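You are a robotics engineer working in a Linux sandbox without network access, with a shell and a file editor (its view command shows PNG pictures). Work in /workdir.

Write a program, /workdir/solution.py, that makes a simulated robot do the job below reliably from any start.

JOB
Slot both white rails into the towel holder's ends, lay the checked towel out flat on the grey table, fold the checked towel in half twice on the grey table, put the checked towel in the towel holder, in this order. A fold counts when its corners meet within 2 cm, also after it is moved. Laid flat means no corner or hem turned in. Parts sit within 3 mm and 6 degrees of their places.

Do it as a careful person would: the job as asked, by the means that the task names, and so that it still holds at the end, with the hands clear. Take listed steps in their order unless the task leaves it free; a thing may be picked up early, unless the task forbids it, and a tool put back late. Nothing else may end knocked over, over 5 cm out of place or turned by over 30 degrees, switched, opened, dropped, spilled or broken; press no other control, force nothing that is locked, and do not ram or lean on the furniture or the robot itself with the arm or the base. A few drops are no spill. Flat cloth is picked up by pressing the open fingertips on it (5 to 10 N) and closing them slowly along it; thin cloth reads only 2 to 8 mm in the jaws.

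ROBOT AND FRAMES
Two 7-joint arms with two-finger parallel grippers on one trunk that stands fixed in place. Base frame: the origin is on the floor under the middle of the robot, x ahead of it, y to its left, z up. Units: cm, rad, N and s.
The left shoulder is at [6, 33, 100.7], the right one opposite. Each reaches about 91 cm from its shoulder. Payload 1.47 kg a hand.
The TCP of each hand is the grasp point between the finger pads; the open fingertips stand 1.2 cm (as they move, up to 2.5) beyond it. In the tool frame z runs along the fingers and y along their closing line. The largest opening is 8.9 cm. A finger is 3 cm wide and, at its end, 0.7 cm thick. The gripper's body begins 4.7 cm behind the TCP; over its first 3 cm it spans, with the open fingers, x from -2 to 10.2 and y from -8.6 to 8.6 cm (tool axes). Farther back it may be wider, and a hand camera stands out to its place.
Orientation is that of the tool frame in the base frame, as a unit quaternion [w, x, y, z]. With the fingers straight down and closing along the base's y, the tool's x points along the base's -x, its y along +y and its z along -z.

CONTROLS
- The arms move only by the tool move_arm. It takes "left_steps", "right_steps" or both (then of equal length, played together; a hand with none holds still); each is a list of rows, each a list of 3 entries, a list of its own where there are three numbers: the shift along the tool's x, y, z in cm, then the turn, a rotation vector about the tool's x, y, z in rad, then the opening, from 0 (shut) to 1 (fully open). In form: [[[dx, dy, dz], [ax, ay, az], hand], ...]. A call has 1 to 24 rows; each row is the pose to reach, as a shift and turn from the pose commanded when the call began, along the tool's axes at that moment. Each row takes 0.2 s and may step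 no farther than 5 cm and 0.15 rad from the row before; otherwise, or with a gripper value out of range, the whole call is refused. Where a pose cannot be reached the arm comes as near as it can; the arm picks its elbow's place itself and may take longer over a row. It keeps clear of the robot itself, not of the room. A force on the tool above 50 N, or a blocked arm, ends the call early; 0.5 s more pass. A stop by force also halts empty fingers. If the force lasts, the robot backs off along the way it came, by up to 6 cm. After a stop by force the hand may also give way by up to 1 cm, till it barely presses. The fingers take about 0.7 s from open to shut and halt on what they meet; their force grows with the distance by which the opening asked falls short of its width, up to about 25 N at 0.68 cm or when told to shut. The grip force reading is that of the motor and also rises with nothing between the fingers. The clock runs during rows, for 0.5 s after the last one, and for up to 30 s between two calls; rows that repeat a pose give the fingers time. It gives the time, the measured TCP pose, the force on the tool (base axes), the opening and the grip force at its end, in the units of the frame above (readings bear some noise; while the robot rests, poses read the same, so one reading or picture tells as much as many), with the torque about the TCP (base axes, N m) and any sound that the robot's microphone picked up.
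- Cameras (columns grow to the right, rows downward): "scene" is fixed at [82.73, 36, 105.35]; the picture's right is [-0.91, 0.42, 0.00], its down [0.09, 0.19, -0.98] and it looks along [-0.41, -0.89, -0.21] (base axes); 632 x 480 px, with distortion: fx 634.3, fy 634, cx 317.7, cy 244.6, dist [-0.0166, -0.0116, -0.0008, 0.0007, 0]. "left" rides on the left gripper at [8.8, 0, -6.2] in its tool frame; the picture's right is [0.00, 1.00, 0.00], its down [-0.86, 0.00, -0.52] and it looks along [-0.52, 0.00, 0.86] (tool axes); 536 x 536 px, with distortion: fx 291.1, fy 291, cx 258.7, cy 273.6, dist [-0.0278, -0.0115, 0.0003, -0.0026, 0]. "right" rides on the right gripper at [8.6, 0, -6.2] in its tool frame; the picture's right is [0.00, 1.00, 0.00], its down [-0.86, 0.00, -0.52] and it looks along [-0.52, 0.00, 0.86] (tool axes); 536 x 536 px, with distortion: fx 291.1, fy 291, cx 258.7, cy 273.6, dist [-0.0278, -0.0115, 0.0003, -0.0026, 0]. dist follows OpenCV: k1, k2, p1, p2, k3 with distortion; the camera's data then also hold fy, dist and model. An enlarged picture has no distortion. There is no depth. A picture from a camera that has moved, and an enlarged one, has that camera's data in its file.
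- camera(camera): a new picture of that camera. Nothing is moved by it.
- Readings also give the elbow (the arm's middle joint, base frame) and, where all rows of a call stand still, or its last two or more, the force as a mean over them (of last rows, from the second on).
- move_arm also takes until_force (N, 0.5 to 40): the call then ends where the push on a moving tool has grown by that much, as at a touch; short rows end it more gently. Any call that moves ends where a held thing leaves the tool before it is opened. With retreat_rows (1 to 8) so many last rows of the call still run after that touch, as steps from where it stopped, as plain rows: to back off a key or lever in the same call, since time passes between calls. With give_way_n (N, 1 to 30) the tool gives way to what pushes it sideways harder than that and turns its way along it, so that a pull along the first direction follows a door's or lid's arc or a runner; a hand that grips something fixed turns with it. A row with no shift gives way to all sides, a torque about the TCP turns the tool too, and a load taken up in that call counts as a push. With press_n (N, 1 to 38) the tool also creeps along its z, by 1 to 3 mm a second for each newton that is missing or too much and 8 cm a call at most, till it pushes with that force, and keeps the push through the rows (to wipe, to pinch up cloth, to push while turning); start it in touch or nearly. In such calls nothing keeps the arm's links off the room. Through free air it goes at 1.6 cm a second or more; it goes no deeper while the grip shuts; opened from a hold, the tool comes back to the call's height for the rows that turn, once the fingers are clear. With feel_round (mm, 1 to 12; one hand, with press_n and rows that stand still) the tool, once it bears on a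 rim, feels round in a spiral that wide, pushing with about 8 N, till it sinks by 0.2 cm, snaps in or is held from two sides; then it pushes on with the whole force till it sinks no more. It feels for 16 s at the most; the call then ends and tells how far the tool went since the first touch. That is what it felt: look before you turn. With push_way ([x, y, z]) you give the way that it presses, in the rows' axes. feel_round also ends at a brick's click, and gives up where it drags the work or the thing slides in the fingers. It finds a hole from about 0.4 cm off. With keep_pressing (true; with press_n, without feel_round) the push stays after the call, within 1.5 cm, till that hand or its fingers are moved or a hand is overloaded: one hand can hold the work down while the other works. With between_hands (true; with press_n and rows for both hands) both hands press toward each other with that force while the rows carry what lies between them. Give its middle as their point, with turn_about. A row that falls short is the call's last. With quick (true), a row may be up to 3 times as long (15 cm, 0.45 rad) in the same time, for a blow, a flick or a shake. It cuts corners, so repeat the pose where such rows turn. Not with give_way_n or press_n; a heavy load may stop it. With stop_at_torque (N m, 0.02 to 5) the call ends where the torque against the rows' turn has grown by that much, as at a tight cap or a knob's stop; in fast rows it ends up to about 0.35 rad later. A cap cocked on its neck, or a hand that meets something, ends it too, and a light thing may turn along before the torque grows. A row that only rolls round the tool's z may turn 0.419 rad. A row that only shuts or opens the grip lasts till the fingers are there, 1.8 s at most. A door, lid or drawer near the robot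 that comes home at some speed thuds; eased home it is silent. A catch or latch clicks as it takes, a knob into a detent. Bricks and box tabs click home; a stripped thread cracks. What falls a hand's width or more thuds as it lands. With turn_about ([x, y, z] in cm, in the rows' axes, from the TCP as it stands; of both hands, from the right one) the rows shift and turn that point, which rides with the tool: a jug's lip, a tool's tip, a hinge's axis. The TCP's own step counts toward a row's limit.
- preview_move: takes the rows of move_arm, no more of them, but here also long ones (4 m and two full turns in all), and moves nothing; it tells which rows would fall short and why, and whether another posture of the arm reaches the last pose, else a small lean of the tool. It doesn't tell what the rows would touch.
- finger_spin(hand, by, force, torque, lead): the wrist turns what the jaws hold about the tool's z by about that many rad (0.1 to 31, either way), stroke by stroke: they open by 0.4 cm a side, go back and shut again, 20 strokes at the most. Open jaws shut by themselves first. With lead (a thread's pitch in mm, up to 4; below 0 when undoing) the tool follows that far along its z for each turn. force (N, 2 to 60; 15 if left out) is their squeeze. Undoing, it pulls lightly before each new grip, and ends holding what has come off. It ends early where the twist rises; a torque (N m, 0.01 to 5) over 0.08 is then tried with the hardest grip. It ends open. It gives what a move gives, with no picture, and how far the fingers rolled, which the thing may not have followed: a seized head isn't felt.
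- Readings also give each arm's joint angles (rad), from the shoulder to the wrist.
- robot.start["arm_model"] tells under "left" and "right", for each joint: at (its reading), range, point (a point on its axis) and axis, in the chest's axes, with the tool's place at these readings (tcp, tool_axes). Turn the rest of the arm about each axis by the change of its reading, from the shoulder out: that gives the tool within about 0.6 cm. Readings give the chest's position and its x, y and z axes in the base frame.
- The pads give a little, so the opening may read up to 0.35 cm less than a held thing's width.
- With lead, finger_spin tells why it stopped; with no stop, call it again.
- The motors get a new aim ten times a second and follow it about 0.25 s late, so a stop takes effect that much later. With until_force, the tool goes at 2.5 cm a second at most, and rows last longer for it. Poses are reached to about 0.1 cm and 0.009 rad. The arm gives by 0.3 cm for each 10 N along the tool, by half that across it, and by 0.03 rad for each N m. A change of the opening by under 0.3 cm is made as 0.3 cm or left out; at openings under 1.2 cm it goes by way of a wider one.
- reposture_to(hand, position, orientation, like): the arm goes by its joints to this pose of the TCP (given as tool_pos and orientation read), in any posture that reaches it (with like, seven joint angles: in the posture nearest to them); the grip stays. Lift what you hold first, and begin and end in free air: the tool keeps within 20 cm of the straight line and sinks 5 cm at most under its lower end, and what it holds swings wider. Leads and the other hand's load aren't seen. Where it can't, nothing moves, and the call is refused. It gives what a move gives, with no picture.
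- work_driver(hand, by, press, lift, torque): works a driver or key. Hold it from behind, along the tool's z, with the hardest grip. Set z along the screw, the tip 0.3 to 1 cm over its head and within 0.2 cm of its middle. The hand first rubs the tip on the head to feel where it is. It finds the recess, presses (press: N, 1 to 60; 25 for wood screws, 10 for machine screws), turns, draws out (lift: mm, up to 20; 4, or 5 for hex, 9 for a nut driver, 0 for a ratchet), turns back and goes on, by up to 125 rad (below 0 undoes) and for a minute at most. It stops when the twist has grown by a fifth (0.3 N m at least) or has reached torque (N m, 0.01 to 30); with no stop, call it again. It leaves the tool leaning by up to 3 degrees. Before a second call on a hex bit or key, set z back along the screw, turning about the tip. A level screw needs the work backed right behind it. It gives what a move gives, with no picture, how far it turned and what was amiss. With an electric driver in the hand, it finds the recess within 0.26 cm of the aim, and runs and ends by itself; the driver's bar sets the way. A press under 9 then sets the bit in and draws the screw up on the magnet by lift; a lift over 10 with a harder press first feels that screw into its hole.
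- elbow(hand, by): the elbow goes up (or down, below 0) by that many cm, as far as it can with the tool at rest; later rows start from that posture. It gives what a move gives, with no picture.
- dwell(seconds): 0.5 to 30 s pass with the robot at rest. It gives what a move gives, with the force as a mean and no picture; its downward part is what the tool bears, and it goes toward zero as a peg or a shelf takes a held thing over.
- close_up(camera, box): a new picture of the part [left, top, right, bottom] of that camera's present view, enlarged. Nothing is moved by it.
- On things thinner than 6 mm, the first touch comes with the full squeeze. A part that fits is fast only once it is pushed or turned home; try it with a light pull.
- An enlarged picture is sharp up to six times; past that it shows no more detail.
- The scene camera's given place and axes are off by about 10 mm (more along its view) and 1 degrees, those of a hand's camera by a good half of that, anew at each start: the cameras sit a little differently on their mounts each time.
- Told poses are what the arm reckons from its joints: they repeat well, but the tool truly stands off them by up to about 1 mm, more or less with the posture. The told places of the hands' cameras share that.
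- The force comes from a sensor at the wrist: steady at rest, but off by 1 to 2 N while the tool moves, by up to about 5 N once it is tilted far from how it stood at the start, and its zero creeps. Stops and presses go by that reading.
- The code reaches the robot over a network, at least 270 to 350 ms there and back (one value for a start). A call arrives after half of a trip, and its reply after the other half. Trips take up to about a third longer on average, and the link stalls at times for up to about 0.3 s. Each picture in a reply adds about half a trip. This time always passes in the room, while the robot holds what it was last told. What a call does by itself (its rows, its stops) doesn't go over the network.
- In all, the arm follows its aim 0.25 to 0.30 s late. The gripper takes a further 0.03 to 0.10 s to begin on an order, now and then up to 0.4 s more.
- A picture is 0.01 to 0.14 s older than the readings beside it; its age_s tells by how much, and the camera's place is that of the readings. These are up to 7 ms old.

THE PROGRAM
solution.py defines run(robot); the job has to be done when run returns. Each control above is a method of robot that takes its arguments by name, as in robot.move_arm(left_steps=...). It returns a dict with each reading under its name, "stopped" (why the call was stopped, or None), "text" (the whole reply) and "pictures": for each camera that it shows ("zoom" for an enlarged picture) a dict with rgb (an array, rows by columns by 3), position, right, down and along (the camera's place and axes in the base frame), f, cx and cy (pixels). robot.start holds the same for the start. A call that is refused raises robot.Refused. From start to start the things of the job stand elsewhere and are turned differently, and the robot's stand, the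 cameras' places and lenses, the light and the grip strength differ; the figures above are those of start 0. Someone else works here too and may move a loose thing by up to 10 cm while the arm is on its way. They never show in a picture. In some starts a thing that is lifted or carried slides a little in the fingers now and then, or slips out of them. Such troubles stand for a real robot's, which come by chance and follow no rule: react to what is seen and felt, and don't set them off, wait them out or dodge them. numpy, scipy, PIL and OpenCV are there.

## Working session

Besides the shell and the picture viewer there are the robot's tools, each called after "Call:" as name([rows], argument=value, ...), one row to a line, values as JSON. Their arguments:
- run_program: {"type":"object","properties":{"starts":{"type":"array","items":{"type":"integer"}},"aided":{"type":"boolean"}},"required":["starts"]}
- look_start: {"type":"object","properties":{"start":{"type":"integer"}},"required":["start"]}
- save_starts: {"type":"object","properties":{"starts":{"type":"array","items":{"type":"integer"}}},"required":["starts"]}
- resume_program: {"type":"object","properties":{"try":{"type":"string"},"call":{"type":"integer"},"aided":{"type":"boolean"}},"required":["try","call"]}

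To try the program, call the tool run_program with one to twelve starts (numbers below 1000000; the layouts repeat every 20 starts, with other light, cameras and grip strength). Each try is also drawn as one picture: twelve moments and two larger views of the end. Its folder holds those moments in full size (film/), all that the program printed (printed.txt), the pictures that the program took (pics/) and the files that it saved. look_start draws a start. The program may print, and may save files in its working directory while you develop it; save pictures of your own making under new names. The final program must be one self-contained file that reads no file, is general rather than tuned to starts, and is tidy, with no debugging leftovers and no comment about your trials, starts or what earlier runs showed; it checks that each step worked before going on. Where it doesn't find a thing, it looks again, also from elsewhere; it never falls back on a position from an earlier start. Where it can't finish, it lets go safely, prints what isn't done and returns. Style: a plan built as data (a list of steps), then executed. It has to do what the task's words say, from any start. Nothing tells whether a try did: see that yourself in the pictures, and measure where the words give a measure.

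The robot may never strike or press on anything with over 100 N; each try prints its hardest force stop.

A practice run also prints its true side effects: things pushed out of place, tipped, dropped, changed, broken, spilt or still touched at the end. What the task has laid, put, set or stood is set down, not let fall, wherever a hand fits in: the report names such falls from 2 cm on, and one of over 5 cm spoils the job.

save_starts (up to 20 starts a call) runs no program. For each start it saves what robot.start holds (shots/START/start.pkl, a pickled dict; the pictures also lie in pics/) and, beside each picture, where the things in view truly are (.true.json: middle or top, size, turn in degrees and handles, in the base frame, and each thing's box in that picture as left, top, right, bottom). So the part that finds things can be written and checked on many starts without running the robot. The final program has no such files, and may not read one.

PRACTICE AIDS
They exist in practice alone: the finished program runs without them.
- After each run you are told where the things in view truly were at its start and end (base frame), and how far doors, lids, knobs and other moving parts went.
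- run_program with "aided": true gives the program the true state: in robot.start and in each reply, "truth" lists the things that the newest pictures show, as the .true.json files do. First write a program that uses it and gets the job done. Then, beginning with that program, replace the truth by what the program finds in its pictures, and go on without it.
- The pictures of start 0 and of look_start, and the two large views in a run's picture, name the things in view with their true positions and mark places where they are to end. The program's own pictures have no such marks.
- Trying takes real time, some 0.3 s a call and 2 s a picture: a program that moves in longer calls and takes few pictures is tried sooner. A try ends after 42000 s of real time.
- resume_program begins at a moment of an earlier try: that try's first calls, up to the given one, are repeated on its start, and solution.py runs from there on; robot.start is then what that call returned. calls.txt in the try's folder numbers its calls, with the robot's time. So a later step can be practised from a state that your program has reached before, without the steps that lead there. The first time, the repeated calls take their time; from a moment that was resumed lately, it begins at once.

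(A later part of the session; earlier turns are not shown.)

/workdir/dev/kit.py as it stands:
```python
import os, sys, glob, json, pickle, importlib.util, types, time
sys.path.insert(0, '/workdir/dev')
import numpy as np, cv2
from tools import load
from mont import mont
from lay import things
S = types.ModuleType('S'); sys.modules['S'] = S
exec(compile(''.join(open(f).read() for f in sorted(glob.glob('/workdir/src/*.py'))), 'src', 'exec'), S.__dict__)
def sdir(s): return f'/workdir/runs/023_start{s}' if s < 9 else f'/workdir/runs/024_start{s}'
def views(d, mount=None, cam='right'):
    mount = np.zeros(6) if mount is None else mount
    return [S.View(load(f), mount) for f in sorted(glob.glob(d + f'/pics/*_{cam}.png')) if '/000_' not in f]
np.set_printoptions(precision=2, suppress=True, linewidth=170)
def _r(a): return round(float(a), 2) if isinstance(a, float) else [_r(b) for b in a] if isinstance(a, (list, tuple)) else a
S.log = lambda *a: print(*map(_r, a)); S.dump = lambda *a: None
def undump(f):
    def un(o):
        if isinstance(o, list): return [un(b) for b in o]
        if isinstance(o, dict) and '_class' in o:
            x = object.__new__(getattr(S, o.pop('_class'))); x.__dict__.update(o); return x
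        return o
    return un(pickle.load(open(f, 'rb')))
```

Call:
run_program(starts=[420,421,422,424,425,428,429,430,433,434,437,439], aided=true)

```text
start 420: the program ran to its end; ended at 219 s after 77 calls; force stops 0; side effects: none; picture: runs/116_start420/film.png
truly, at the start (base frame, cm): towel holder middle [51.0, -52.3, 76.5], turned -93.0 degrees; white rail middle [51.2, -48.7, 76.9], turned -3.0 degrees; white rail middle [50.8, -55.9, 76.9], turned -3.0 degrees; checked towel middle [56.0, -15.2, 76.3], its own corners [[46.2, -16.8, 74.1], [52.9, -24.6, 74.9], [69.2, -6.7, 74.1], [50.2, -18.6, 78.7]], 18% lying open; grey table top [68.5, -28.0, 74.0], turned 90.0 degrees; towel holder top [51.0, -52.3, 74.8], turned -93.0 degrees; laundry tub middle [60.1, 22.3, 78.2], turned -87.0 degrees
truly, at the end (base frame, cm): towel holder middle [51.0, -52.3, 76.5], turned -93.0 degrees; white rail middle [51.2, -48.7, 76.9], turned -3.0 degrees; white rail middle [50.8, -55.9, 76.9], turned -3.0 degrees; checked towel middle [45.5, -11.2, 74.3], its own corners [[66.3, -27.1, 74.5], [64.1, 5.6, 74.4], [38.8, 6.0, 74.2], [42.1, -26.5, 74.5]], 71% lying open; grey table top [68.5, -28.0, 74.0], turned 90.0 degrees; towel holder top [51.0, -52.3, 74.8], turned -93.0 degrees
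done

start 421: the program ran to its end; ended at 209 s after 78 calls; force stops 0; side effects: none; picture: runs/116_start421/film.png
truly, at the start (base frame, cm): towel holder middle [42.1, -55.4, 76.5], turned 78.0 degrees; white rail middle [41.4, -58.9, 76.9], turned 168.0 degrees; white rail middle [42.8, -51.9, 76.9], turned 168.0 degrees; checked towel middle [46.0, -20.1, 76.3], its own corners [[36.2, -21.8, 74.1], [42.9, -29.6, 74.9], [59.2, -11.7, 74.1], [40.2, -23.6, 78.7]], 18% lying open; grey table top [58.5, -33.0, 74.0], turned 90.0 degrees; towel holder top [42.1, -55.4, 74.8], turned 78.0 degrees; laundry tub middle [48.2, 17.5, 78.2], turned -79.0 degrees
truly, at the end (base frame, cm): towel holder middle [42.1, -55.4, 76.5], turned 78.0 degrees; white rail middle [41.4, -58.9, 76.9], turned 168.0 degrees; white rail middle [42.8, -51.9, 76.9], turned 168.0 degrees; checked towel middle [40.6, -19.8, 74.4], its own corners [[59.9, -37.1, 74.7], [60.5, -4.5, 74.1], [36.0, -3.5, 74.3], [34.5, -32.0, 74.2]], 71% lying open; grey table top [58.5, -33.0, 74.0], turned 90.0 degrees; laundry tub middle [48.2, 17.5, 78.2], turned -79.0 degrees
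done

start 422: the program ran to its end; ended at 186 s after 70 calls; force stops 0; side effects: none; picture: runs/116_start422/film.png
truly, at the start (base frame, cm): towel holder middle [44.4, -49.7, 76.5], turned 161.0 degrees; white rail middle [47.8, -50.8, 76.9], turned -109.0 degrees; white rail middle [40.9, -48.6, 76.9], turned -109.0 degrees; checked towel middle [51.0, -15.1, 76.3], its own corners [[41.2, -16.8, 74.1], [47.9, -24.6, 74.9], [64.2, -6.7, 74.1], [45.2, -18.6, 78.7]], 18% lying open; grey table top [63.5, -28.0, 74.0], turned 90.0 degrees; towel holder top [44.4, -49.7, 74.8], turned 161.0 degrees
truly, at the end (base frame, cm): towel holder middle [44.4, -49.7, 76.5], turned 161.0 degrees; white rail middle [47.8, -50.8, 76.9], turned -109.0 degrees; white rail middle [40.9, -48.6, 76.9], turned -109.0 degrees; checked towel middle [42.0, -10.0, 74.3], its own corners [[60.7, -28.5, 74.1], [63.2, 4.4, 74.4], [38.8, 5.7, 74.5], [33.8, -21.1, 74.2]], 73% lying open; grey table top [63.5, -28.0, 74.0], turned 90.0 degrees; towel holder top [44.4, -49.7, 74.8], turned 161.0 degrees
done

start 424: the program ran to its end; ended at 203 s after 70 calls; force stops 0; side effects: none; picture: runs/116_start424/film.png
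truly, at the start (base frame, cm): towel holder middle [43.1, -46.6, 76.5], turned 74.0 degrees; white rail middle [42.1, -50.1, 76.9], turned 164.0 degrees; white rail middle [44.1, -43.2, 76.9], turned 164.0 degrees; checked towel middle [46.0, -5.2, 76.3], its own corners [[36.2, -6.8, 74.1], [42.9, -14.6, 74.9], [59.2, 3.3, 74.1], [40.2, -8.6, 78.7]], 18% lying open; grey table top [58.5, -18.0, 74.0], turned 90.0 degrees; towel holder top [43.1, -46.6, 74.8], turned 74.0 degrees; teal t-shirt middle [60.6, -76.8, 77.6], its own corners (two of the hem, then the upper outer ends) [[61.9, -85.0, 74.6], [60.2, -78.1, 74.5], [71.0, -72.1, 74.5], [53.1, -82.5, 74.5]], the middle of its top edge [63.1, -69.0, 75.0], 19% lying open; laundry tub middle [61.5, -77.6, 78.2], turned -90.0 degrees
truly, at the end (base frame, cm): towel holder middle [43.1, -46.6, 76.5], turned 74.0 degrees; white rail middle [42.1, -50.1, 76.9], turned 164.0 degrees; white rail middle [44.1, -43.2, 76.9], turned 164.0 degrees; checked towel middle [41.4, -4.1, 74.3], its own corners [[66.1, -16.3, 74.7], [58.8, 16.5, 74.1], [28.6, 8.1, 74.3], [37.7, -20.0, 74.4]], 79% lying open; grey table top [58.5, -18.0, 74.0], turned 90.0 degrees; towel holder top [43.1, -46.6, 74.8], turned 74.0 degrees
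done

start 425: the program ran to its end; ended at 179 s after 65 calls; force stops 0; side effects: none; picture: runs/116_start425/film.png
truly, at the start (base frame, cm): towel holder middle [48.4, -42.4, 76.5], turned 83.0 degrees; white rail middle [48.0, -46.0, 76.9], turned 173.0 degrees; white rail middle [48.8, -38.9, 76.9], turned 173.0 degrees; checked towel middle [56.0, -10.1, 76.3], its own corners [[46.2, -11.8, 74.1], [52.9, -19.6, 74.9], [69.2, -1.7, 74.1], [50.2, -13.6, 78.7]], 18% lying open; grey table top [68.5, -23.0, 74.0], turned 90.0 degrees; laundry tub middle [70.9, 23.9, 78.2], turned -114.0 degrees
truly, at the end (base frame, cm): towel holder middle [48.4, -42.4, 76.5], turned 83.0 degrees; white rail middle [48.0, -46.0, 76.9], turned 173.0 degrees; white rail middle [48.8, -38.9, 76.9], turned 173.0 degrees; checked towel middle [60.4, -8.9, 75.2], its own corners [[39.6, -10.8, 74.2], [47.4, -12.0, 74.2], [74.2, -10.0, 76.1], [66.7, -2.3, 74.1]], 27% lying open; grey table top [68.5, -23.0, 74.0], turned 90.0 degrees
Could not take it by a hem: no corner lies next to the held one.
time

start 428: the program ran to its end; ended at 204 s after 72 calls; force stops 0; side effects: none; picture: runs/116_start428/film.png
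truly, at the start (base frame, cm): towel holder middle [55.4, -29.6, 76.5], turned -128.0 degrees; white rail middle [57.6, -26.7, 76.9], turned -38.0 degrees; white rail middle [53.2, -32.4, 76.9], turned -38.0 degrees; checked towel middle [61.0, -0.1, 76.3], its own corners [[51.2, -1.8, 74.1], [57.9, -9.6, 74.9], [74.2, 8.3, 74.1], [55.2, -3.6, 78.7]], 18% lying open; grey table top [73.5, -13.0, 74.0], turned 90.0 degrees; towel holder top [55.4, -29.6, 74.8], turned -128.0 degrees
truly, at the end (base frame, cm): towel holder middle [55.4, -29.6, 76.5], turned -128.0 degrees; white rail middle [57.6, -26.7, 76.9], turned -38.0 degrees; white rail middle [53.2, -32.4, 76.9], turned -38.0 degrees; checked towel middle [44.9, 7.5, 74.4], its own corners [[58.6, -10.5, 75.6], [67.8, 15.0, 74.1], [46.7, 23.3, 74.3], [39.9, -3.6, 74.4]], 62% lying open; grey table top [73.5, -13.0, 74.0], turned 90.0 degrees; towel holder top [55.4, -29.6, 74.8], turned -128.0 degrees
done

start 429: the program ran to its end; ended at 203 s after 70 calls; force stops 0; side effects: none; picture: runs/116_start429/film.png
truly, at the start (base frame, cm): towel holder middle [41.6, -49.0, 76.5], turned -24.0 degrees; white rail middle [38.3, -47.6, 76.9], turned 66.0 degrees; white rail middle [44.9, -50.5, 76.9], turned 66.0 degrees; checked towel middle [46.0, -10.1, 76.3], its own corners [[36.2, -11.8, 74.1], [42.9, -19.6, 74.9], [59.2, -1.7, 74.1], [40.2, -13.6, 78.7]], 18% lying open; grey table top [58.5, -23.0, 74.0], turned 90.0 degrees; towel holder top [41.6, -49.0, 74.8], turned -24.0 degrees; laundry tub middle [59.1, 25.7, 78.2], turned -87.0 degrees
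truly, at the end (base frame, cm): towel holder middle [41.6, -49.0, 76.5], turned -24.0 degrees; white rail middle [38.3, -47.6, 76.9], turned 66.0 degrees; white rail middle [44.9, -50.5, 76.9], turned 66.0 degrees; checked towel middle [41.9, -5.8, 74.4], its own corners [[62.4, -23.3, 74.3], [63.4, 10.2, 74.1], [33.4, 10.7, 74.4], [31.6, -17.7, 74.2]], 77% lying open; grey table top [58.5, -23.0, 74.0], turned 90.0 degrees; towel holder top [41.6, -49.0, 74.8], turned -24.0 degrees
done

start 430: the program ran to its end; ended at 192 s after 69 calls; force stops 0; side effects: none; picture: runs/116_start430/film.png
truly, at the start (base frame, cm): towel holder middle [56.7, -55.3, 76.5], turned -102.0 degrees; white rail middle [57.5, -51.8, 76.9], turned -12.0 degrees; white rail middle [56.0, -58.8, 76.9], turned -12.0 degrees; checked towel middle [51.0, -20.2, 76.3], its own corners [[41.2, -21.8, 74.1], [47.9, -29.6, 74.9], [64.2, -11.7, 74.1], [45.2, -23.6, 78.7]], 18% lying open; grey table top [63.5, -33.0, 74.0], turned 90.0 degrees; towel holder top [56.7, -55.3, 74.8], turned -102.0 degrees
truly, at the end (base frame, cm): towel holder middle [56.7, -55.3, 76.5], turned -102.0 degrees; white rail middle [57.5, -51.8, 76.9], turned -12.0 degrees; white rail middle [56.0, -58.8, 76.9], turned -12.0 degrees; checked towel middle [43.2, -12.7, 74.3], its own corners [[64.6, -28.3, 74.2], [62.6, 4.7, 74.1], [36.2, 3.3, 74.3], [37.5, -27.9, 74.3]], 73% lying open; grey table top [63.5, -33.0, 74.0], turned 90.0 degrees; towel holder top [56.7, -55.3, 74.8], turned -102.0 degrees
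done

start 433: the program ran to its end; ended at 193 s after 69 calls; force stops 0; side effects: none; picture: runs/116_start433/film.png
truly, at the start (base frame, cm): towel holder middle [47.0, -60.3, 76.5], turned 171.0 degrees; white rail middle [50.5, -60.9, 76.9], turned -99.0 degrees; white rail middle [43.4, -59.7, 76.9], turned -99.0 degrees; checked towel middle [46.0, -25.2, 76.3], its own corners [[36.2, -26.8, 74.1], [42.9, -34.6, 74.9], [59.2, -16.7, 74.1], [40.2, -28.6, 78.7]], 18% lying open; grey table top [58.5, -38.0, 74.0], turned 90.0 degrees; towel holder top [47.0, -60.3, 74.8], turned 171.0 degrees; laundry tub middle [54.3, 8.7, 78.2], turned -79.0 degrees
truly, at the end (base frame, cm): towel holder middle [47.0, -60.3, 76.5], turned 171.0 degrees; white rail middle [50.5, -60.9, 76.9], turned -99.0 degrees; white rail middle [43.4, -59.7, 76.9], turned -99.0 degrees; checked towel middle [39.8, -23.3, 74.4], its own corners [[56.2, -41.5, 74.1], [58.3, -8.4, 74.1], [35.2, -5.4, 74.9], [36.2, -38.1, 74.2]], 61% lying open; grey table top [58.5, -38.0, 74.0], turned 90.0 degrees; laundry tub middle [54.5, 8.8, 78.2], turned -79.0 degrees
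done

start 434: the program ran to its end; ended at 201 s after 71 calls; force stops 0; side effects: none; picture: runs/116_start434/film.png
truly, at the start (base frame, cm): towel holder middle [48.7, -38.6, 76.5], turned -20.0 degrees; white rail middle [45.3, -37.4, 76.9], turned 70.0 degrees; white rail middle [52.1, -39.8, 76.9], turned 70.0 degrees; checked towel middle [51.0, -5.2, 76.3], its own corners [[41.2, -6.8, 74.1], [47.9, -14.6, 74.9], [64.2, 3.3, 74.1], [45.2, -8.6, 78.7]], 18% lying open; grey table top [63.5, -18.0, 74.0], turned 90.0 degrees; towel holder top [48.7, -38.6, 74.8], turned -20.0 degrees
truly, at the end (base frame, cm): towel holder middle [48.7, -38.6, 76.5], turned -20.0 degrees; white rail middle [45.3, -37.4, 76.9], turned 70.0 degrees; white rail middle [52.1, -39.8, 76.9], turned 70.0 degrees; checked towel middle [42.7, 2.2, 74.3], its own corners [[60.5, -17.9, 74.1], [65.9, 14.7, 74.1], [36.1, 18.7, 74.3], [35.2, -10.5, 74.2]], 76% lying open; grey table top [63.5, -18.0, 74.0], turned 90.0 degrees; towel holder top [48.7, -38.6, 74.8], turned -20.0 degrees
done

start 437: the program ran to its end; ended at 192 s after 69 calls; force stops 0; side effects: none; picture: runs/116_start437/film.png
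truly, at the start (base frame, cm): towel holder middle [52.0, -41.1, 76.5], turned 90.0 degrees; white rail middle [52.0, -44.7, 76.9], turned -180.0 degrees; white rail middle [51.9, -37.5, 76.9], turned -180.0 degrees; checked towel middle [46.0, -5.1, 76.3], its own corners [[36.2, -6.8, 74.1], [42.9, -14.6, 74.9], [59.2, 3.3, 74.1], [40.2, -8.6, 78.7]], 18% lying open; grey table top [58.5, -18.0, 74.0], turned 90.0 degrees; towel holder top [52.0, -41.1, 74.8], turned 90.0 degrees; teal t-shirt middle [60.6, -76.8, 77.6], its own corners (two of the hem, then the upper outer ends) [[62.0, -85.0, 74.6], [60.2, -78.1, 74.5], [71.0, -72.1, 74.5], [53.2, -82.5, 74.5]], the middle of its top edge [63.1, -69.0, 75.0], 19% lying open
truly, at the end (base frame, cm): towel holder middle [52.0, -41.1, 76.5], turned 90.0 degrees; white rail middle [52.0, -44.7, 76.9], turned -180.0 degrees; white rail middle [51.9, -37.5, 76.9], turned -180.0 degrees; checked towel middle [42.0, -7.0, 74.4], its own corners [[56.8, -19.1, 74.1], [59.2, 6.2, 74.2], [34.0, 9.3, 74.3], [34.2, -19.8, 74.8]], 73% lying open; grey table top [58.5, -18.0, 74.0], turned 90.0 degrees; towel holder top [52.0, -41.1, 74.8], turned 90.0 degrees; laundry tub middle [52.3, 28.8, 78.2], turned -66.0 degrees
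done

start 439: the program ran to its end; ended at 229 s after 80 calls; force stops 0; side effects: none; picture: runs/116_start439/film.png
truly, at the start (base frame, cm): towel holder middle [47.1, -39.7, 76.5], turned -130.0 degrees; white rail middle [49.5, -36.9, 76.9], turned -40.0 degrees; white rail middle [44.8, -42.4, 76.9], turned -40.0 degrees; checked towel middle [51.0, -5.1, 76.3], its own corners [[41.2, -6.8, 74.1], [47.9, -14.6, 74.9], [64.2, 3.3, 74.1], [45.2, -8.6, 78.7]], 18% lying open; grey table top [63.5, -18.0, 74.0], turned 90.0 degrees; towel holder top [47.1, -39.7, 74.8], turned -130.0 degrees
truly, at the end (base frame, cm): towel holder middle [47.1, -39.7, 76.5], turned -130.0 degrees; white rail middle [49.5, -36.9, 76.9], turned -40.0 degrees; white rail middle [44.8, -42.4, 76.9], turned -40.0 degrees; checked towel middle [43.4, 1.3, 74.3], its own corners [[63.7, -16.2, 75.0], [64.8, 17.2, 74.1], [35.4, 16.1, 74.3], [37.0, -13.0, 74.4]], 77% lying open; grey table top [63.5, -18.0, 74.0], turned 90.0 degrees; towel holder top [47.1, -39.7, 74.8], turned -130.0 degrees; laundry tub middle [58.5, 35.0, 78.2], turned -79.0 degrees
done
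```

```bash
cd /workdir/dev; python3 y15.py 116; cat y15.py; cat y16.py; python3 y18.py $(cd ../runs; ls -d 116_*)
```

```text
116_start420 1 F t 186.7 taut [51.8 30.3] own1 gap 0.3 d (-0.4 0.1) z 0.4 | own0 gap 0.3 d (-0.2 0.3) z 0.5 | flap z 0.1
116_start421 1 F t 177.1 taut [51.7 25. ] own1 gap 0.4 d (-0.1 0.1) z 0.1 | own0 gap 0.1 d (-0.2 0.3) z 0.7 | flap z 0.1
116_start422 1 F t 156.0 taut [51.7 24.3] own1 gap 0.4 d (-0.4 -0.1) z 0.4 | own0 gap 0.5 d (-0.3 0.1) z 0.1 | flap z 0.5
116_start424 1 F t 170.7 taut [51.9 27.6] own1 gap 0.2 d (-0.2 0.4) z 0.1 | own0 gap 0.0 d (-0.2 0.0) z 0.7 | flap z 0.1
116_start428 1 F t 171.1 taut [51.7 23.8] own1 gap 0.4 d (-0.0 -0.1) z 0.1 | own0 gap 0.9 d (0.9 0.8) z 1.6 | flap z 0.1
116_start429 1 F t 169.5 taut [51.9 28.7] own1 gap 0.3 d (-0.2 0.3) z 0.1 | own0 gap 0.5 d (-0.4 -0.0) z 0.3 | flap z 0.1
116_start430 1 F t 160.0 taut [51.8 29.3] own1 gap 0.3 d (-0.1 0.4) z 0.1 | own0 gap 0.5 d (-0.3 0.3) z 0.2 | flap z 0.1
116_start433 1 F t 159.6 taut [51.7 29.7] own1 gap 0.3 d (-0.1 0.6) z 0.1 | own0 gap 0.6 d (-0.1 0.1) z 0.1 | flap z 0.1
116_start434 1 F t 169.2 taut [51.8 21.9] own1 gap 0.7 d (-0.4 -0.3) z 0.1 | own0 gap 0.3 d (-0.4 -0.1) z 0.1 | flap z 0.1
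116_start437 1 F t 161.1 taut [49.7 28.5] own1 gap 2.5 d (-3.5 -2.8) z 0.2 | own0 gap 2.6 d (-5.3 2.1) z 0.1 | flap z 0.1
116_start439 1 F t 194.8 taut [51.2 27.2] own1 gap 0.3 d (0.1 0.2) z 0.1 | own0 gap 0.3 d (-0.7 0.2) z 1.0 | flap z 0.1
import glob,re,numpy as np,math,os
num=lambda s:[float(x) for x in re.findall(r'-?\d+\.?\d*(?:e-?\d+)?',s.replace('float64',''))]
for f in sorted(sum((glob.glob(f'/workdir/runs/{r}_start*/log.txt') for r in __import__('sys').argv[1:]),[])):
    L=open(f).read().splitlines(); C=None; st=None; n=0; fl=None; ta=[]
    for l in L:
        if 'TRUTH' in l:
            v=num(l)
            if len(v)>=14: C=np.array(v[:12]).reshape(4,3)+[*v[12:14],0]
        if l.startswith('STEP take the towel'): n+=1; fl=None; ta=[]
        if l.startswith('hem near'): hn=l.split()[2]
        if l.startswith('flaps') and fl is None: fl=C
        if l.startswith('taut'): ta.append(num(l)[0])
        if l.startswith('STEP lay it down'): st=num(l)[0]
        if l.startswith('flat?') and st:
            v=num(l); q=np.array(v[9:17]).reshape(4,2); g=np.array(v[5:9])
            far=np.argsort(q[:,0])[2:]; far=far[np.argsort(-q[far,1])]
            k=[int(np.argmin(np.linalg.norm(C[:,:2]-q[i],axis=1))) for i in far]
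            print(f.split('/')[3],n,hn[0],'t',st,'taut',np.round(ta,1),' | '.join('own%d gap %.1f d (%.1f %.1f) z %.1f'%(j,g[i],*(C[j,:2]-q[i]),C[j,2]) for i,j in zip(far,k)),'| flap z',None if fl is None else fl[k[0],2]); st=None
from kit import *
import re
num=lambda s:[float(x) for x in re.findall(r'-?\d+\.?\d*(?:e-?\d+)?',s.replace('float64',''))]
tiles=[]
for run in sys.argv[1:]:
    d='/workdir/runs/'+run; L=open(d+'/log.txt').read().splitlines(); D=sorted(glob.glob(d+'/dump_*_cloth.pkl')); n=-1; row=[]; seen=set()
    for l in L:
        if 'TRUTH' in l: v=num(l); C=np.array(v[:12]).reshape(4,3)+[*v[12:14],74]
        if l.startswith(('cloth','tail','flaps')): n+=1
        k=l.split()[0]
        if k in ('flaps','flat?') and (k not in seen or k=='flat?' and len(row)<3):
            seen.add(k); view=undump(D[n])[0]; u,v=view.project(C[1][None])[0]; w=60 if k=='flaps' else 32
            img=view.rgb if hasattr(view,'rgb') else view.image
            t=cv2.warpAffine(np.asarray(img,np.uint8),np.array([[100/w,0,100-u*100/w],[0,100/w,100-v*100/w]]),(200,200),flags=cv2.INTER_CUBIC)
            cv2.circle(t,(100,100),2,(255,0,0),-1); cv2.putText(t,run[-3:]+' z%.1f'%(C[1,2]-74),(2,14),0,.5,(255,0,0),1); row.append(t)
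    tiles.append(np.hstack(row+[np.zeros((200,200,3),np.uint8)]*(3-len(row))))
cv2.imwrite('/workdir/tmp/m.png',np.vstack([np.hstack(tiles[i:i+2]) for i in range(0,len(tiles),2)])[...,::-1])
116_start420 hang [(3, [1.7, 7.6, 5.9]), (1, [-3.1, -9.9, 8.1])] took 3.0 flaps[[[3.8,8.7],0.34],[[-12.,-11.4],1.84],[[-26.8,-10.],3.95],[[-24.5,2.3],10.9]]
116_start421 hang [(3, [1.9, 9.2, 4.3]), (1, [-0.9, -12.7, 13.8])] took 2.8 flaps[[[5.5,10.4],0.36],[[-14.4,-14.6],2.43],[[-18.5,-14.1],2.55],[[-21.1,-9.3],3.53]]
116_start422 hang [(3, [3.3, 8.0, 7.7]), (1, [-0.2, -8.3, 6.2])] took 3.2 flaps[[[-1.2,-6.],0.47],[[-21.5,-18.1],1.81],[[-2.8,14.9],1.91],[[-2.8,4.5],2.22]]
116_start424 hang [(3, [1.4, 13.0, 4.1]), (1, [-2.0, -11.4, 5.0])] took 3.0 flaps[[[2.4,13.4],0.27],[[-3.3,-9.6],0.38]]
116_start425 hang [(3, [2.6, -0.3, 15.3]), (1, [-1.1, -9.1, 6.3])] took 3.3 flaps[[[-16.9,-17.4],2.4],[[-20.7,-15.4],4.58]]
116_start428 hang [(3, [1.0, 12.3, 5.1]), (1, [-0.8, -14.8, 13.0])] took 3.0 flaps[[[1.6,13.1],0.27],[[-25.,25.4],2.03],[[-11.5,-11.8],3.29]]
116_start429 hang [(3, [2.7, 7.3, 6.7]), (1, [1.5, -8.7, 5.8])] took 3.6 flaps[[[2.5,8.7],0.29],[[0.1,-5.8],0.4],[[-21.5,-10.5],4.76],[[-18.,-14.6],4.94]]
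116_start430 hang [(3, [2.6, 8.7, 5.1]), (1, [-3.0, -9.1, 7.2])] took 2.9 flaps[[[4.5,9.8],0.28],[[-4.,-7.7],1.09],[[-22.2,-17.4],2.21]]
116_start433 hang [(3, [2.8, 7.5, 6.8]), (1, [-0.4, -8.2, 6.7])] took 3.1 flaps[[[3.5,7.9],0.31],[[-1.7,-5.9],0.38],[[-12.2,-15.7],2.63],[[-22.6,-13.5],2.67]]
116_start434 hang [(3, [0.2, 9.8, 6.1]), (1, [-1.0, -15.1, 12.6])] took 2.9 flaps[[[0.4,9.8],0.27],[[-25.1,25.6],1.36],[[-13.3,-12.9],1.82],[[-21.7,-15.7],3.47]]
116_start437 hang [(3, [2.3, 12.7, 3.3]), (1, [-1.4, -13.6, 14.5])] took 2.9 flaps[[[6.9,14.2],0.33],[[-21.2,-10.5],2.5]]
116_start439 hang [(3, [0.3, 7.9, 7.4]), (1, [-3.7, -10.9, 6.3])] took 3.0 flaps[[[-1.3,8.3],0.3],[[-3.9,-10.4],0.44],[[-25.1,26.6],1.76]]
```

View /workdir/tmp/m.png

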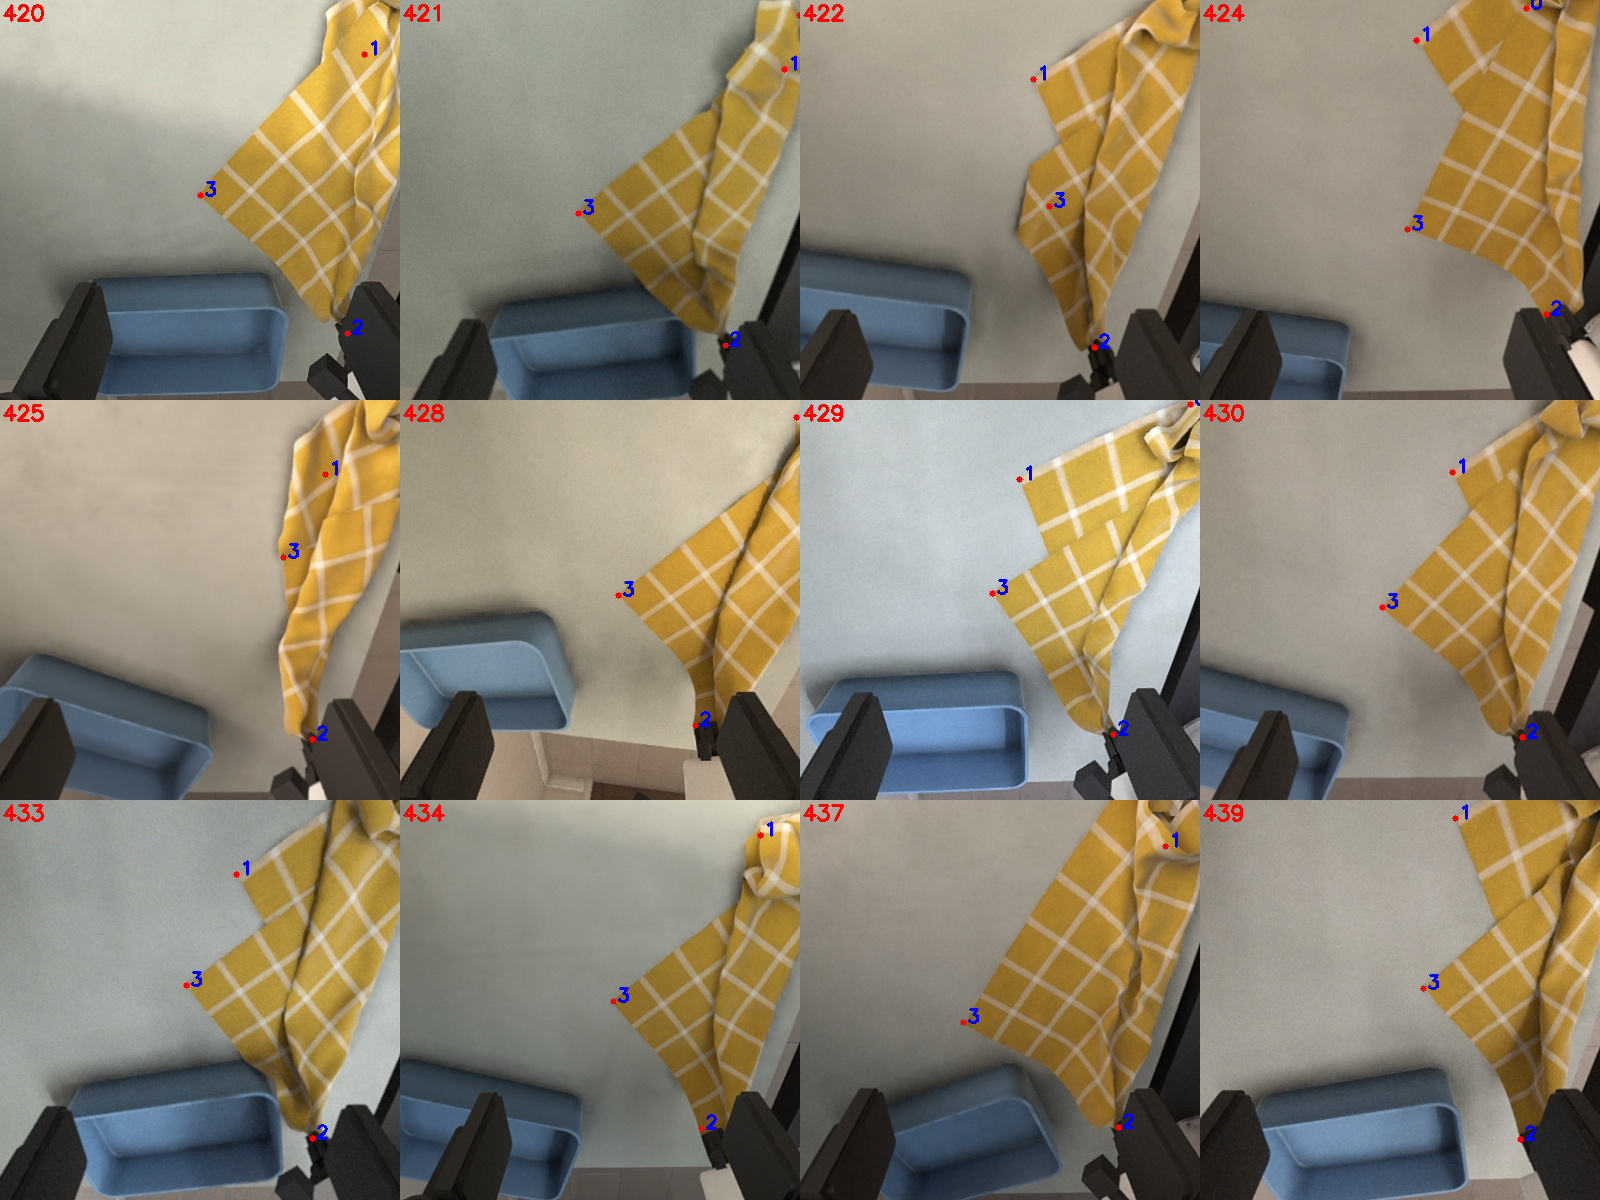

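```bash
cd /workdir; cat src/60_towel.py | head -290
```

```text
# ---------------------------------------------------------------- spreading the towel

SIDE = {"left": 1, "right": -1}
PRESS = 7.0
PINCH_GAP, PINCH_DEPTH, PINCH_INSET = 4.3, 4.1, 1.7
CORNER_DEPTH = {"left": 3.3, "right": PINCH_DEPTH}
HOVER_Z = TABLE_Z + 9
CORNER_DROP, HEM_DROP = 52.0, 49.0
CLOSEST_LOW, CLOSEST_HIGH, UPRIGHT_REACH, LEANING_REACH = 22.0, 13.0, 70.5, 85.0
EASY_TWIST, DRAG_HALF, BLUNT, EAR = 1.7, 14.0, 0.95, 1.2
PEEL = ((4, 5), (11, 8), (19, 6), (24, 3.5), (19, 7), (11, 9), (4, 6), (0.8, 2))
FLAP_FLING = ((0, 29.5), (6, 29.5), (12, 29.5), (6, 29.5), (0, 28), (8, 23.5), (18, 15), (23, 11))
HEM_FLING = ((0, 48), (4, 48), (15, 48), (19, 48), (12, 48), (5, 48), (0, 46.5), (12, 43.5), (21, 33.5), (25, 24))
EMPTY, ONE_LAYER, ONE_FOLD, MANY_LAYERS = 0.07, 0.09, 0.17, 0.65
CAMERAS_INWARD = {"left": PI / 2, "right": 3 * PI / 2}
Needs = collections.namedtuple("Needs", "turns zones spans")
LANE = Needs((-0.05, 0.55), (("anything", 5, (24, 24, 17, 17)), ("low things", 6, (24, 24, 17, 17)), ("tall things", 2, (9, 28, 19, 19))),
             ((SHOULDER["left"], (22, 12), 46, 74), (SHOULDER["right"], (22, -12), 46, 74)))


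class TowelHands:
    """The ways in which the hands take cloth up and let it go. turns holds each hand's yaw against the way ahead."""

    def __init__(self, arms):
        self.arms = arms
        self.turns = dict.fromkeys(HANDS, PI)

    def pair(self, spot, half, height, lean=0.0, gap=0.0):
        """Both hands side by side across a spot, their fingertips so high over the table.

        They lean ahead alike: by the given angle, or as far as the reach of either needs.
        """
        points, way = {hand: at_height(spot.at(0, SIDE[hand] * half), TABLE_Z + height) for hand in HANDS}, heading(spot.angle)
        needed = max(lean_to_reach(hand, points[hand] + [0, 0, 2.5], way=way) @ way for hand in HANDS)
        return {hand: fingertips_at(hand, points[hand], spot.angle + self.turns[hand], gap, max(lean, min(needed, 0.8)) * way)
                for hand in HANDS}

    def work_jaws(self, hands, gaps, rise=0.0, **options):
        """Takes the jaws through these openings; opening jaws keep their tips at one height."""
        start = {hand: (self.arms.pos(hand) + [0, 0, rise], self.arms.axes(hand)) for hand in hands}
        self.arms.play([{hand: (pos + axes[:, 2] * max(tip_length(gaps[0]) - tip_length(gap), 0), axes, gap)
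                         for hand, (pos, axes) in start.items()} for gap in gaps], **options)

    def descend(self, leg, ground=TABLE_Z):
        """Lowers the hands to the cloth; they stop where they meet something."""
        if not self.arms.go(leg, step=1.2, until_force=8) and max(self.arms.fingertips(hand)[2] for hand in leg) > ground + 3:
            self.raise_hands(leg)
            raise Missed("the fingers met something on their way to the towel")

    @staticmethod
    def over(places, z, gap):
        """The leg that has the fingertips at this height over their places, each a point and a yaw."""
        return {hand: fingertips_at(hand, at_height(point, z), yaw, gap) for hand, (point, yaw) in places.items()}

    def touch_down(self, places, gap, ground=TABLE_Z):
        self.arms.go(self.over(places, HOVER_Z, gap), rest=1)
        self.descend(self.over(places, TABLE_Z + 0.4, gap), ground)

    def pinch(self, places, gap, least=ONE_FOLD, most=math.inf, ground=TABLE_Z):
        """Presses the open fingertips on the cloth and closes them along it."""
        arms = self.arms
        self.touch_down(places, gap, ground)
        self.work_jaws(places, [gap, *np.linspace(gap, 1.4, 6), 0.0], press_n=PRESS)
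        log("pinch", [(hand, arms.fingertips(hand), arms.width(hand), arms.force(hand)[2], arms.here(hand).lean) for hand in places])
        if any(excess(arms.width(hand), least, most) for hand in places):
            self.unpinch(places, gap, HOVER_Z)
            raise Missed("a pinch caught too little cloth or too much")
        arms.holding |= set(places)

    def unpinch(self, hands, gap, z=HOVER_Z + 6):
        """Opens the jaws while they press, which draws the pinched ridge flat again, and lifts the hands."""
        self.arms.holding -= set(hands)
        self.work_jaws(hands, [0.0] * 3 + [*np.linspace(1.4, gap, 7), gap], press_n=PRESS)
        self.raise_hands(hands, z)

    def move(self, *legs, **options):
        """Moves with cloth in the jaws, and makes sure that it is still there."""
        whole_way = self.arms.go(*legs, **options)
        log("  moved", self.arms.readings["t"], [(hand, self.arms.fingertips(hand), self.arms.width(hand)) for hand in sorted(self.arms.holding)])
        if any(self.arms.width(hand) < EMPTY for hand in self.arms.holding):
            raise Slipped("the towel has left the jaws")
        return whole_way

    def release(self, hands):
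        self.arms.holding -= set(hands)
        self.arms.go({hand: self.arms.shifted(hand, 0, PINCH_GAP) for hand in hands})
        self.raise_hands(hands)

    def raise_hands(self, hands, z=HOVER_Z + 6):
        arms = self.arms
        arms.go({hand: arms.shifted(hand, np.array([0, 0, max(0.0, z - arms.fingertips(hand)[2])])) for hand in hands})

    def swing(self, stroke, rows=6):
        """Swings the hanging towel by this stroke and back, in so many rows, so that corners caught in its folds fall out."""
        start = {hand: (self.arms.pos(hand), self.arms.axes(hand)) for hand in self.arms.holding}
        self.arms.play([{hand: (pos + at_height(stroke * (1 - math.cos(phase)) / 2, 0), axes, 0.0) for hand, (pos, axes) in start.items()}
                        for phase in np.arange(1, 3 * rows + 1) * 2 * PI / rows], quick=True)
        self.arms.settle(1.0)


class Spreader(TowelHands):
    """Finds the towel, opens it out and lays it flat.

    As long as they are known, hems is the way along which its hems lie, and top_corner a true corner that lies on top.
    ears holds the ways in which those corners point that were tucked under before the towel was turned over.
    """

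    def __init__(self, arms, eye):
        super().__init__(arms)
        self.eye = eye
        self.holder = self.table = self.lane = self.where = self.cloth = self.half = self.hems = self.top_corner = None
        self.strung_out = self.hem_near = False
        self.ears = []

    def survey(self, holder):
        """Finds the towel and the free part of the table, and chooses the lane in which it is to lie."""
        middle = np.array([52.0, holder.centre[1] + 40])
        views = [self.eye.look(middle + [0, aside], 55) for aside in (-10, 14)]
        self.holder, self.table = holder, Table(views, middle, holder)
        self.lane = next(self.table.spots(*LANE))
        self.where = self.lane.centre

    def follow(self, holder):
        """Surveys the table afresh if the holder has been moved."""
        if np.linalg.norm(holder.to_world(BOX_CORNERS * HOLDER_SIZE)[:, None] - self.holder.to_world(BOX_CORNERS * HOLDER_SIZE), axis=2).min(1).max() > 1.5:
            self.survey(holder)

    def observe(self, distance=46, z=CLOTH_Z):
        """The whole towel as seen from above; it is looked for all round where it was last."""
        self.arms.park(["left"])
        others = [self.lane.centre, self.holder.centre[:2], self.lane.at(-10, 25), self.lane.at(20), self.lane.at(-20)]
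        for _ in range(8):
            try:
                view = self.eye.look(self.where, distance)
                cloth = Cloth(view, self.where, self.table.edge, z)
                dump("cloth", (view, self.where))
            except Trouble:
                if not others:
                    raise
                self.where, distance = others.pop(0), 55
                continue
            self.where = cloth.centre
            if not len(cloth.cut_at):
                self.cloth = cloth
                log("cloth", cloth.centre, cloth.area, [round(c.flaw, 1) for c in cloth.corners()[:4]])
                return cloth
            self.where, distance = 0.8 * cloth.centre + 0.2 * cloth.cut_at.mean(0), min(distance + 5, 58)
        raise Trouble("the towel could not be brought into view")

    def glance(self, point, height):
        """The towel near a point, seen from the right while the left hand holds it."""
        self.arms.go({"right": fingertips_at("right", at_height(point + [0, -2], TABLE_Z + height), PI / 2, FULL_GAP)}, rest=1)
        view = self.eye.snap()
        dump("cloth", (view, point))
        truth()
        return Cloth(view, point, self.table.edge)

    def corner_grips(self, hand, corner, extra):
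        """The ways to pinch a corner, each a cost, a point, a yaw and the turn that then points the cloth at the other hand.

        The jaws close along an edge, as the weave runs.
        """
        lane, lead, other = self.lane, corner.inward, self.arms.here(HANDS[hand == "left"])
        if hand == "right":
            lead = max([lead, *corner.edges], key=lambda way: way @ (self.arms.fingertips("left")[:2] - corner.tip))
        for (along, across), half_turns in itertools.product((corner.edges, corner.edges[::-1]), (0, 1)):
            point = corner.tip + (CORNER_DEPTH[hand] + extra / 2) * along + (PINCH_INSET + extra) * across
            yaw = nearest_turn(angle_of(along) - PI / 2 + half_turns * PI, easy_yaw(hand, point), 2 * PI)
            aim = fingertips_at(hand, at_height(point, TABLE_Z), yaw, PINCH_GAP)
            tight = 1 - self.table.room(Spot(point, yaw).border(10.5, 4, 7.5, 7.5), "tall things").min()
            far = stretch(hand, aim.pos, orientation(yaw, aim.lean)) - WRIST_RANGE
            crowded = 12 - math.dist(point - LENS[0] * heading(yaw), other.pos[:2] - LENS[0] * heading(other.yaw))
            easy = easy_yaw(hand, lane.at(-8, SIDE[hand] * 14))
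            wanted = nearest_turn(yaw + lane.angle - SIDE[hand] * PI / 2 - angle_of(lead), easy if hand == "left" else yaw, 2 * PI)
            held = np.clip(wanted, easy - EASY_TWIST, easy + EASY_TWIST)
            yield (0.15 * (yaw - easy_yaw(hand, point))**2 + 12 * abs(aim.lean @ along) +
                   1.5 * aim.lean @ aim.lean + max(tight, 0) + max(far, 0) + max(crowded, 0) / 3 + max(2 - self.table.room(point), 0) +
                   abs(wanted - held) + 0.3 * abs(along @ lead)), point, yaw, held - lane.angle

    def pinch_corner(self, hand, find_corners, complaint):
        """Pinches the handiest corner that is found, and gives it. After a miss it looks again, tries another way and asks less of the grip."""
        tried = []
        for extra, least, most in ((0.0, ONE_FOLD, MANY_LAYERS), (0.0, ONE_LAYER, MANY_LAYERS), (1.2, ONE_LAYER, math.inf)):
            ways = [(2 * corner.flaw + cost + sum(4 * math.cos(yaw - old_yaw)**2 + 1 for old, old_yaw in tried if math.dist(old, point) < 7),
                     corner, point, yaw, turn)
                    for corner in find_corners() for cost, point, yaw, turn in self.corner_grips(hand, corner, extra)]
            if not ways:
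                raise Trouble(complaint)
            corner, point, yaw, self.turns[hand] = min(ways, key=lambda way: way[0])[1:]
            log("grip", hand, point, yaw, self.turns[hand])
            with contextlib.suppress(Missed, OutOfReach):
                self.pinch({hand: (point, yaw)}, PINCH_GAP, least, most)
                return corner
            self.raise_hands([hand])
            tried.append((point, yaw))
        raise Trouble("the towel's corner cannot be pinched")

    def tips(self, hand, point, height):
        return {hand: fingertips_at(hand, at_height(point, TABLE_Z + height), self.lane.angle + self.turns[hand], 0.0)}

    def abreast(self, ahead, half, height):
        return self.pair(self.lane.moved(ahead), half, height)

    def distances(self, spot, half):
        """How far the hands would be from their shoulders, on either side of a spot."""
        return [np.linalg.norm(spot.at(0, SIDE[hand] * half) - SHOULDER[hand][:2]) for hand in HANDS]

    def nearest(self, ahead, half, least):
        """The place along the lane, no nearer than ahead, that keeps both hands so far from their shoulders."""
        while min(self.distances(self.lane.moved(ahead), half)) < least:
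            ahead += 1
        return ahead

    def fetch(self, cloth):
        """Brings a towel that lies in or by the holder back to the lane, if possible by a corner."""
        arms, top = self.arms, self.top_corner
        points, depth = cloth.chart.points[cloth.mask], ndimage.distance_transform_edt(cloth.mask)[cloth.mask] * cloth.chart.cell
        to_rim = abs((abs(self.holder.to_local(at_height(points, TABLE_Z))[:, :2]) - [SLOT_OFFSET - 2, HOLDER_SIZE[1] / 2]).max(1))
        if top:
            merit = 3 * np.minimum(to_rim, 3.8) - np.linalg.norm(points - top.tip - [PINCH_INSET + 0.3, PINCH_DEPTH] @ top.edges, axis=1)
        else:
            merit = np.minimum(to_rim, 8) + np.minimum(depth, 4)
        point, self.hems, self.top_corner = points[np.argmax(merit)], None, None
        self.pinch({"right": (point, closing_yaw("right", point, heading(self.holder.angle)))}, PINCH_GAP if top else 6.0, ground=RIM_Z)
        self.turns["right"] = PI
        self.move({"right": arms.shifted("right", at_height((cloth.centre - point) / 2, 48))}, self.tips("right", self.lane.at(-5, -5), 55), step=3)
        self.put_down()

    def heap_corners(self):
        """The corners of the towel as it lies. If it has been strung out, the end that hung lowest is a true one."""
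        cloth = self.observe()
        if self.top_corner and cloth.gap_to(self.top_corner.tip) > 3:
            self.top_corner = None
        if (abs(self.holder.to_local(at_height(cloth.centre, TABLE_Z))[:2]) < HOLDER_SIZE[:2] / 2 + 6).all():
            self.fetch(cloth)
            cloth = self.observe()
        self.arms.park(["right"])
        if self.top_corner:
            return [self.top_corner]
        corners, tail = cloth.corners(), cloth.tip_toward(-heading(self.lane.angle))
        return corners + [replace(tail, flaw=min(tail.flaw, 0.4) if self.strung_out else 9.0)]

    def take_corner(self):
        """Takes a corner with the left hand, and notes whether its hem will hang on the robot's side of the diagonal."""
        if "left" in self.arms.holding:
            return
        edges = self.pinch_corner("left", self.heap_corners, "no corner of the towel is in sight").edges
        self.hem_near = self.hems is not None and abs(edges[0] @ self.hems) > abs(edges[1] @ self.hems)
        log("hem near", self.hem_near, self.hems)
        self.strung_out, self.hems, self.top_corner = False, None, None

    def swing_by_corner(self, hand):
        middle = self.lane.at(-6)
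        stroke = 24 * SIDE[hand] * left_of(outward(hand, middle))
        self.move({hand: self.arms.shifted(hand, np.array([0, 0, 12]))}, self.tips(hand, middle - stroke / 2, CORNER_DROP + 5), step=3, rest=1)
        self.swing(stroke)

    def take_diagonal(self):
        """Hangs the towel from the left hand, brushes its lowest corner along the table and takes that with the right."""
        line = Spot(self.lane.at(-9, -3), self.lane.angle + 1.1).moved(26)
        self.swing_by_corner("left")
        self.move(self.tips("left", line.at(-39), CORNER_DROP + 4), step=2.5, rest=3)
        self.move(self.tips("left", line.at(-37), CORNER_DROP), self.tips("left", line.at(-21), CORNER_DROP - 6),
                  self.tips("left", line.centre, 28), step=2.5)

        def tail():
            corner = self.glance(line.at(-28), 22).tip_toward(-heading(line.angle))
            log("tail", corner.tip, corner.flaw, np.linalg.norm(corner.tip - line.centre))
            return [corner] if math.dist(corner.tip, line.centre) > 22 else []

        self.pinch_corner("right", tail, "the towel does not hang from a corner")

    def tauten(self, spot):
        """Draws the hands apart till the cloth between them pulls; gives half of a span that is just short of that."""
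        self.move({"right": self.arms.shifted("right", np.array([0, 0, 8]))}, self.pair(spot, 11.3, 32), step=3)
        self.move(self.pair(spot, 26, 32), step=0.5, until_force=4)
        span = np.linalg.norm(self.arms.fingertips("left") - self.arms.fingertips("right"))
        log("taut", span, self.arms.force("left"), self.arms.force("right"))
        return span / 2 - 0.5

    def fling(self, start, way, stages):
        """Swings the hanging towel and lands it while its end trails, so that no corner turns under.

        A stage is a way back from the start and a height.
        """
        ready, *stroke = [self.pair(start.moved(-back * way), self.half, height) for back, height in stages]
        self.move(ready, step=2.5, rest=3)
        self.arms.settle()
        self.arms.dash(stroke)
        log("flung", self.arms.readings["t"])
```

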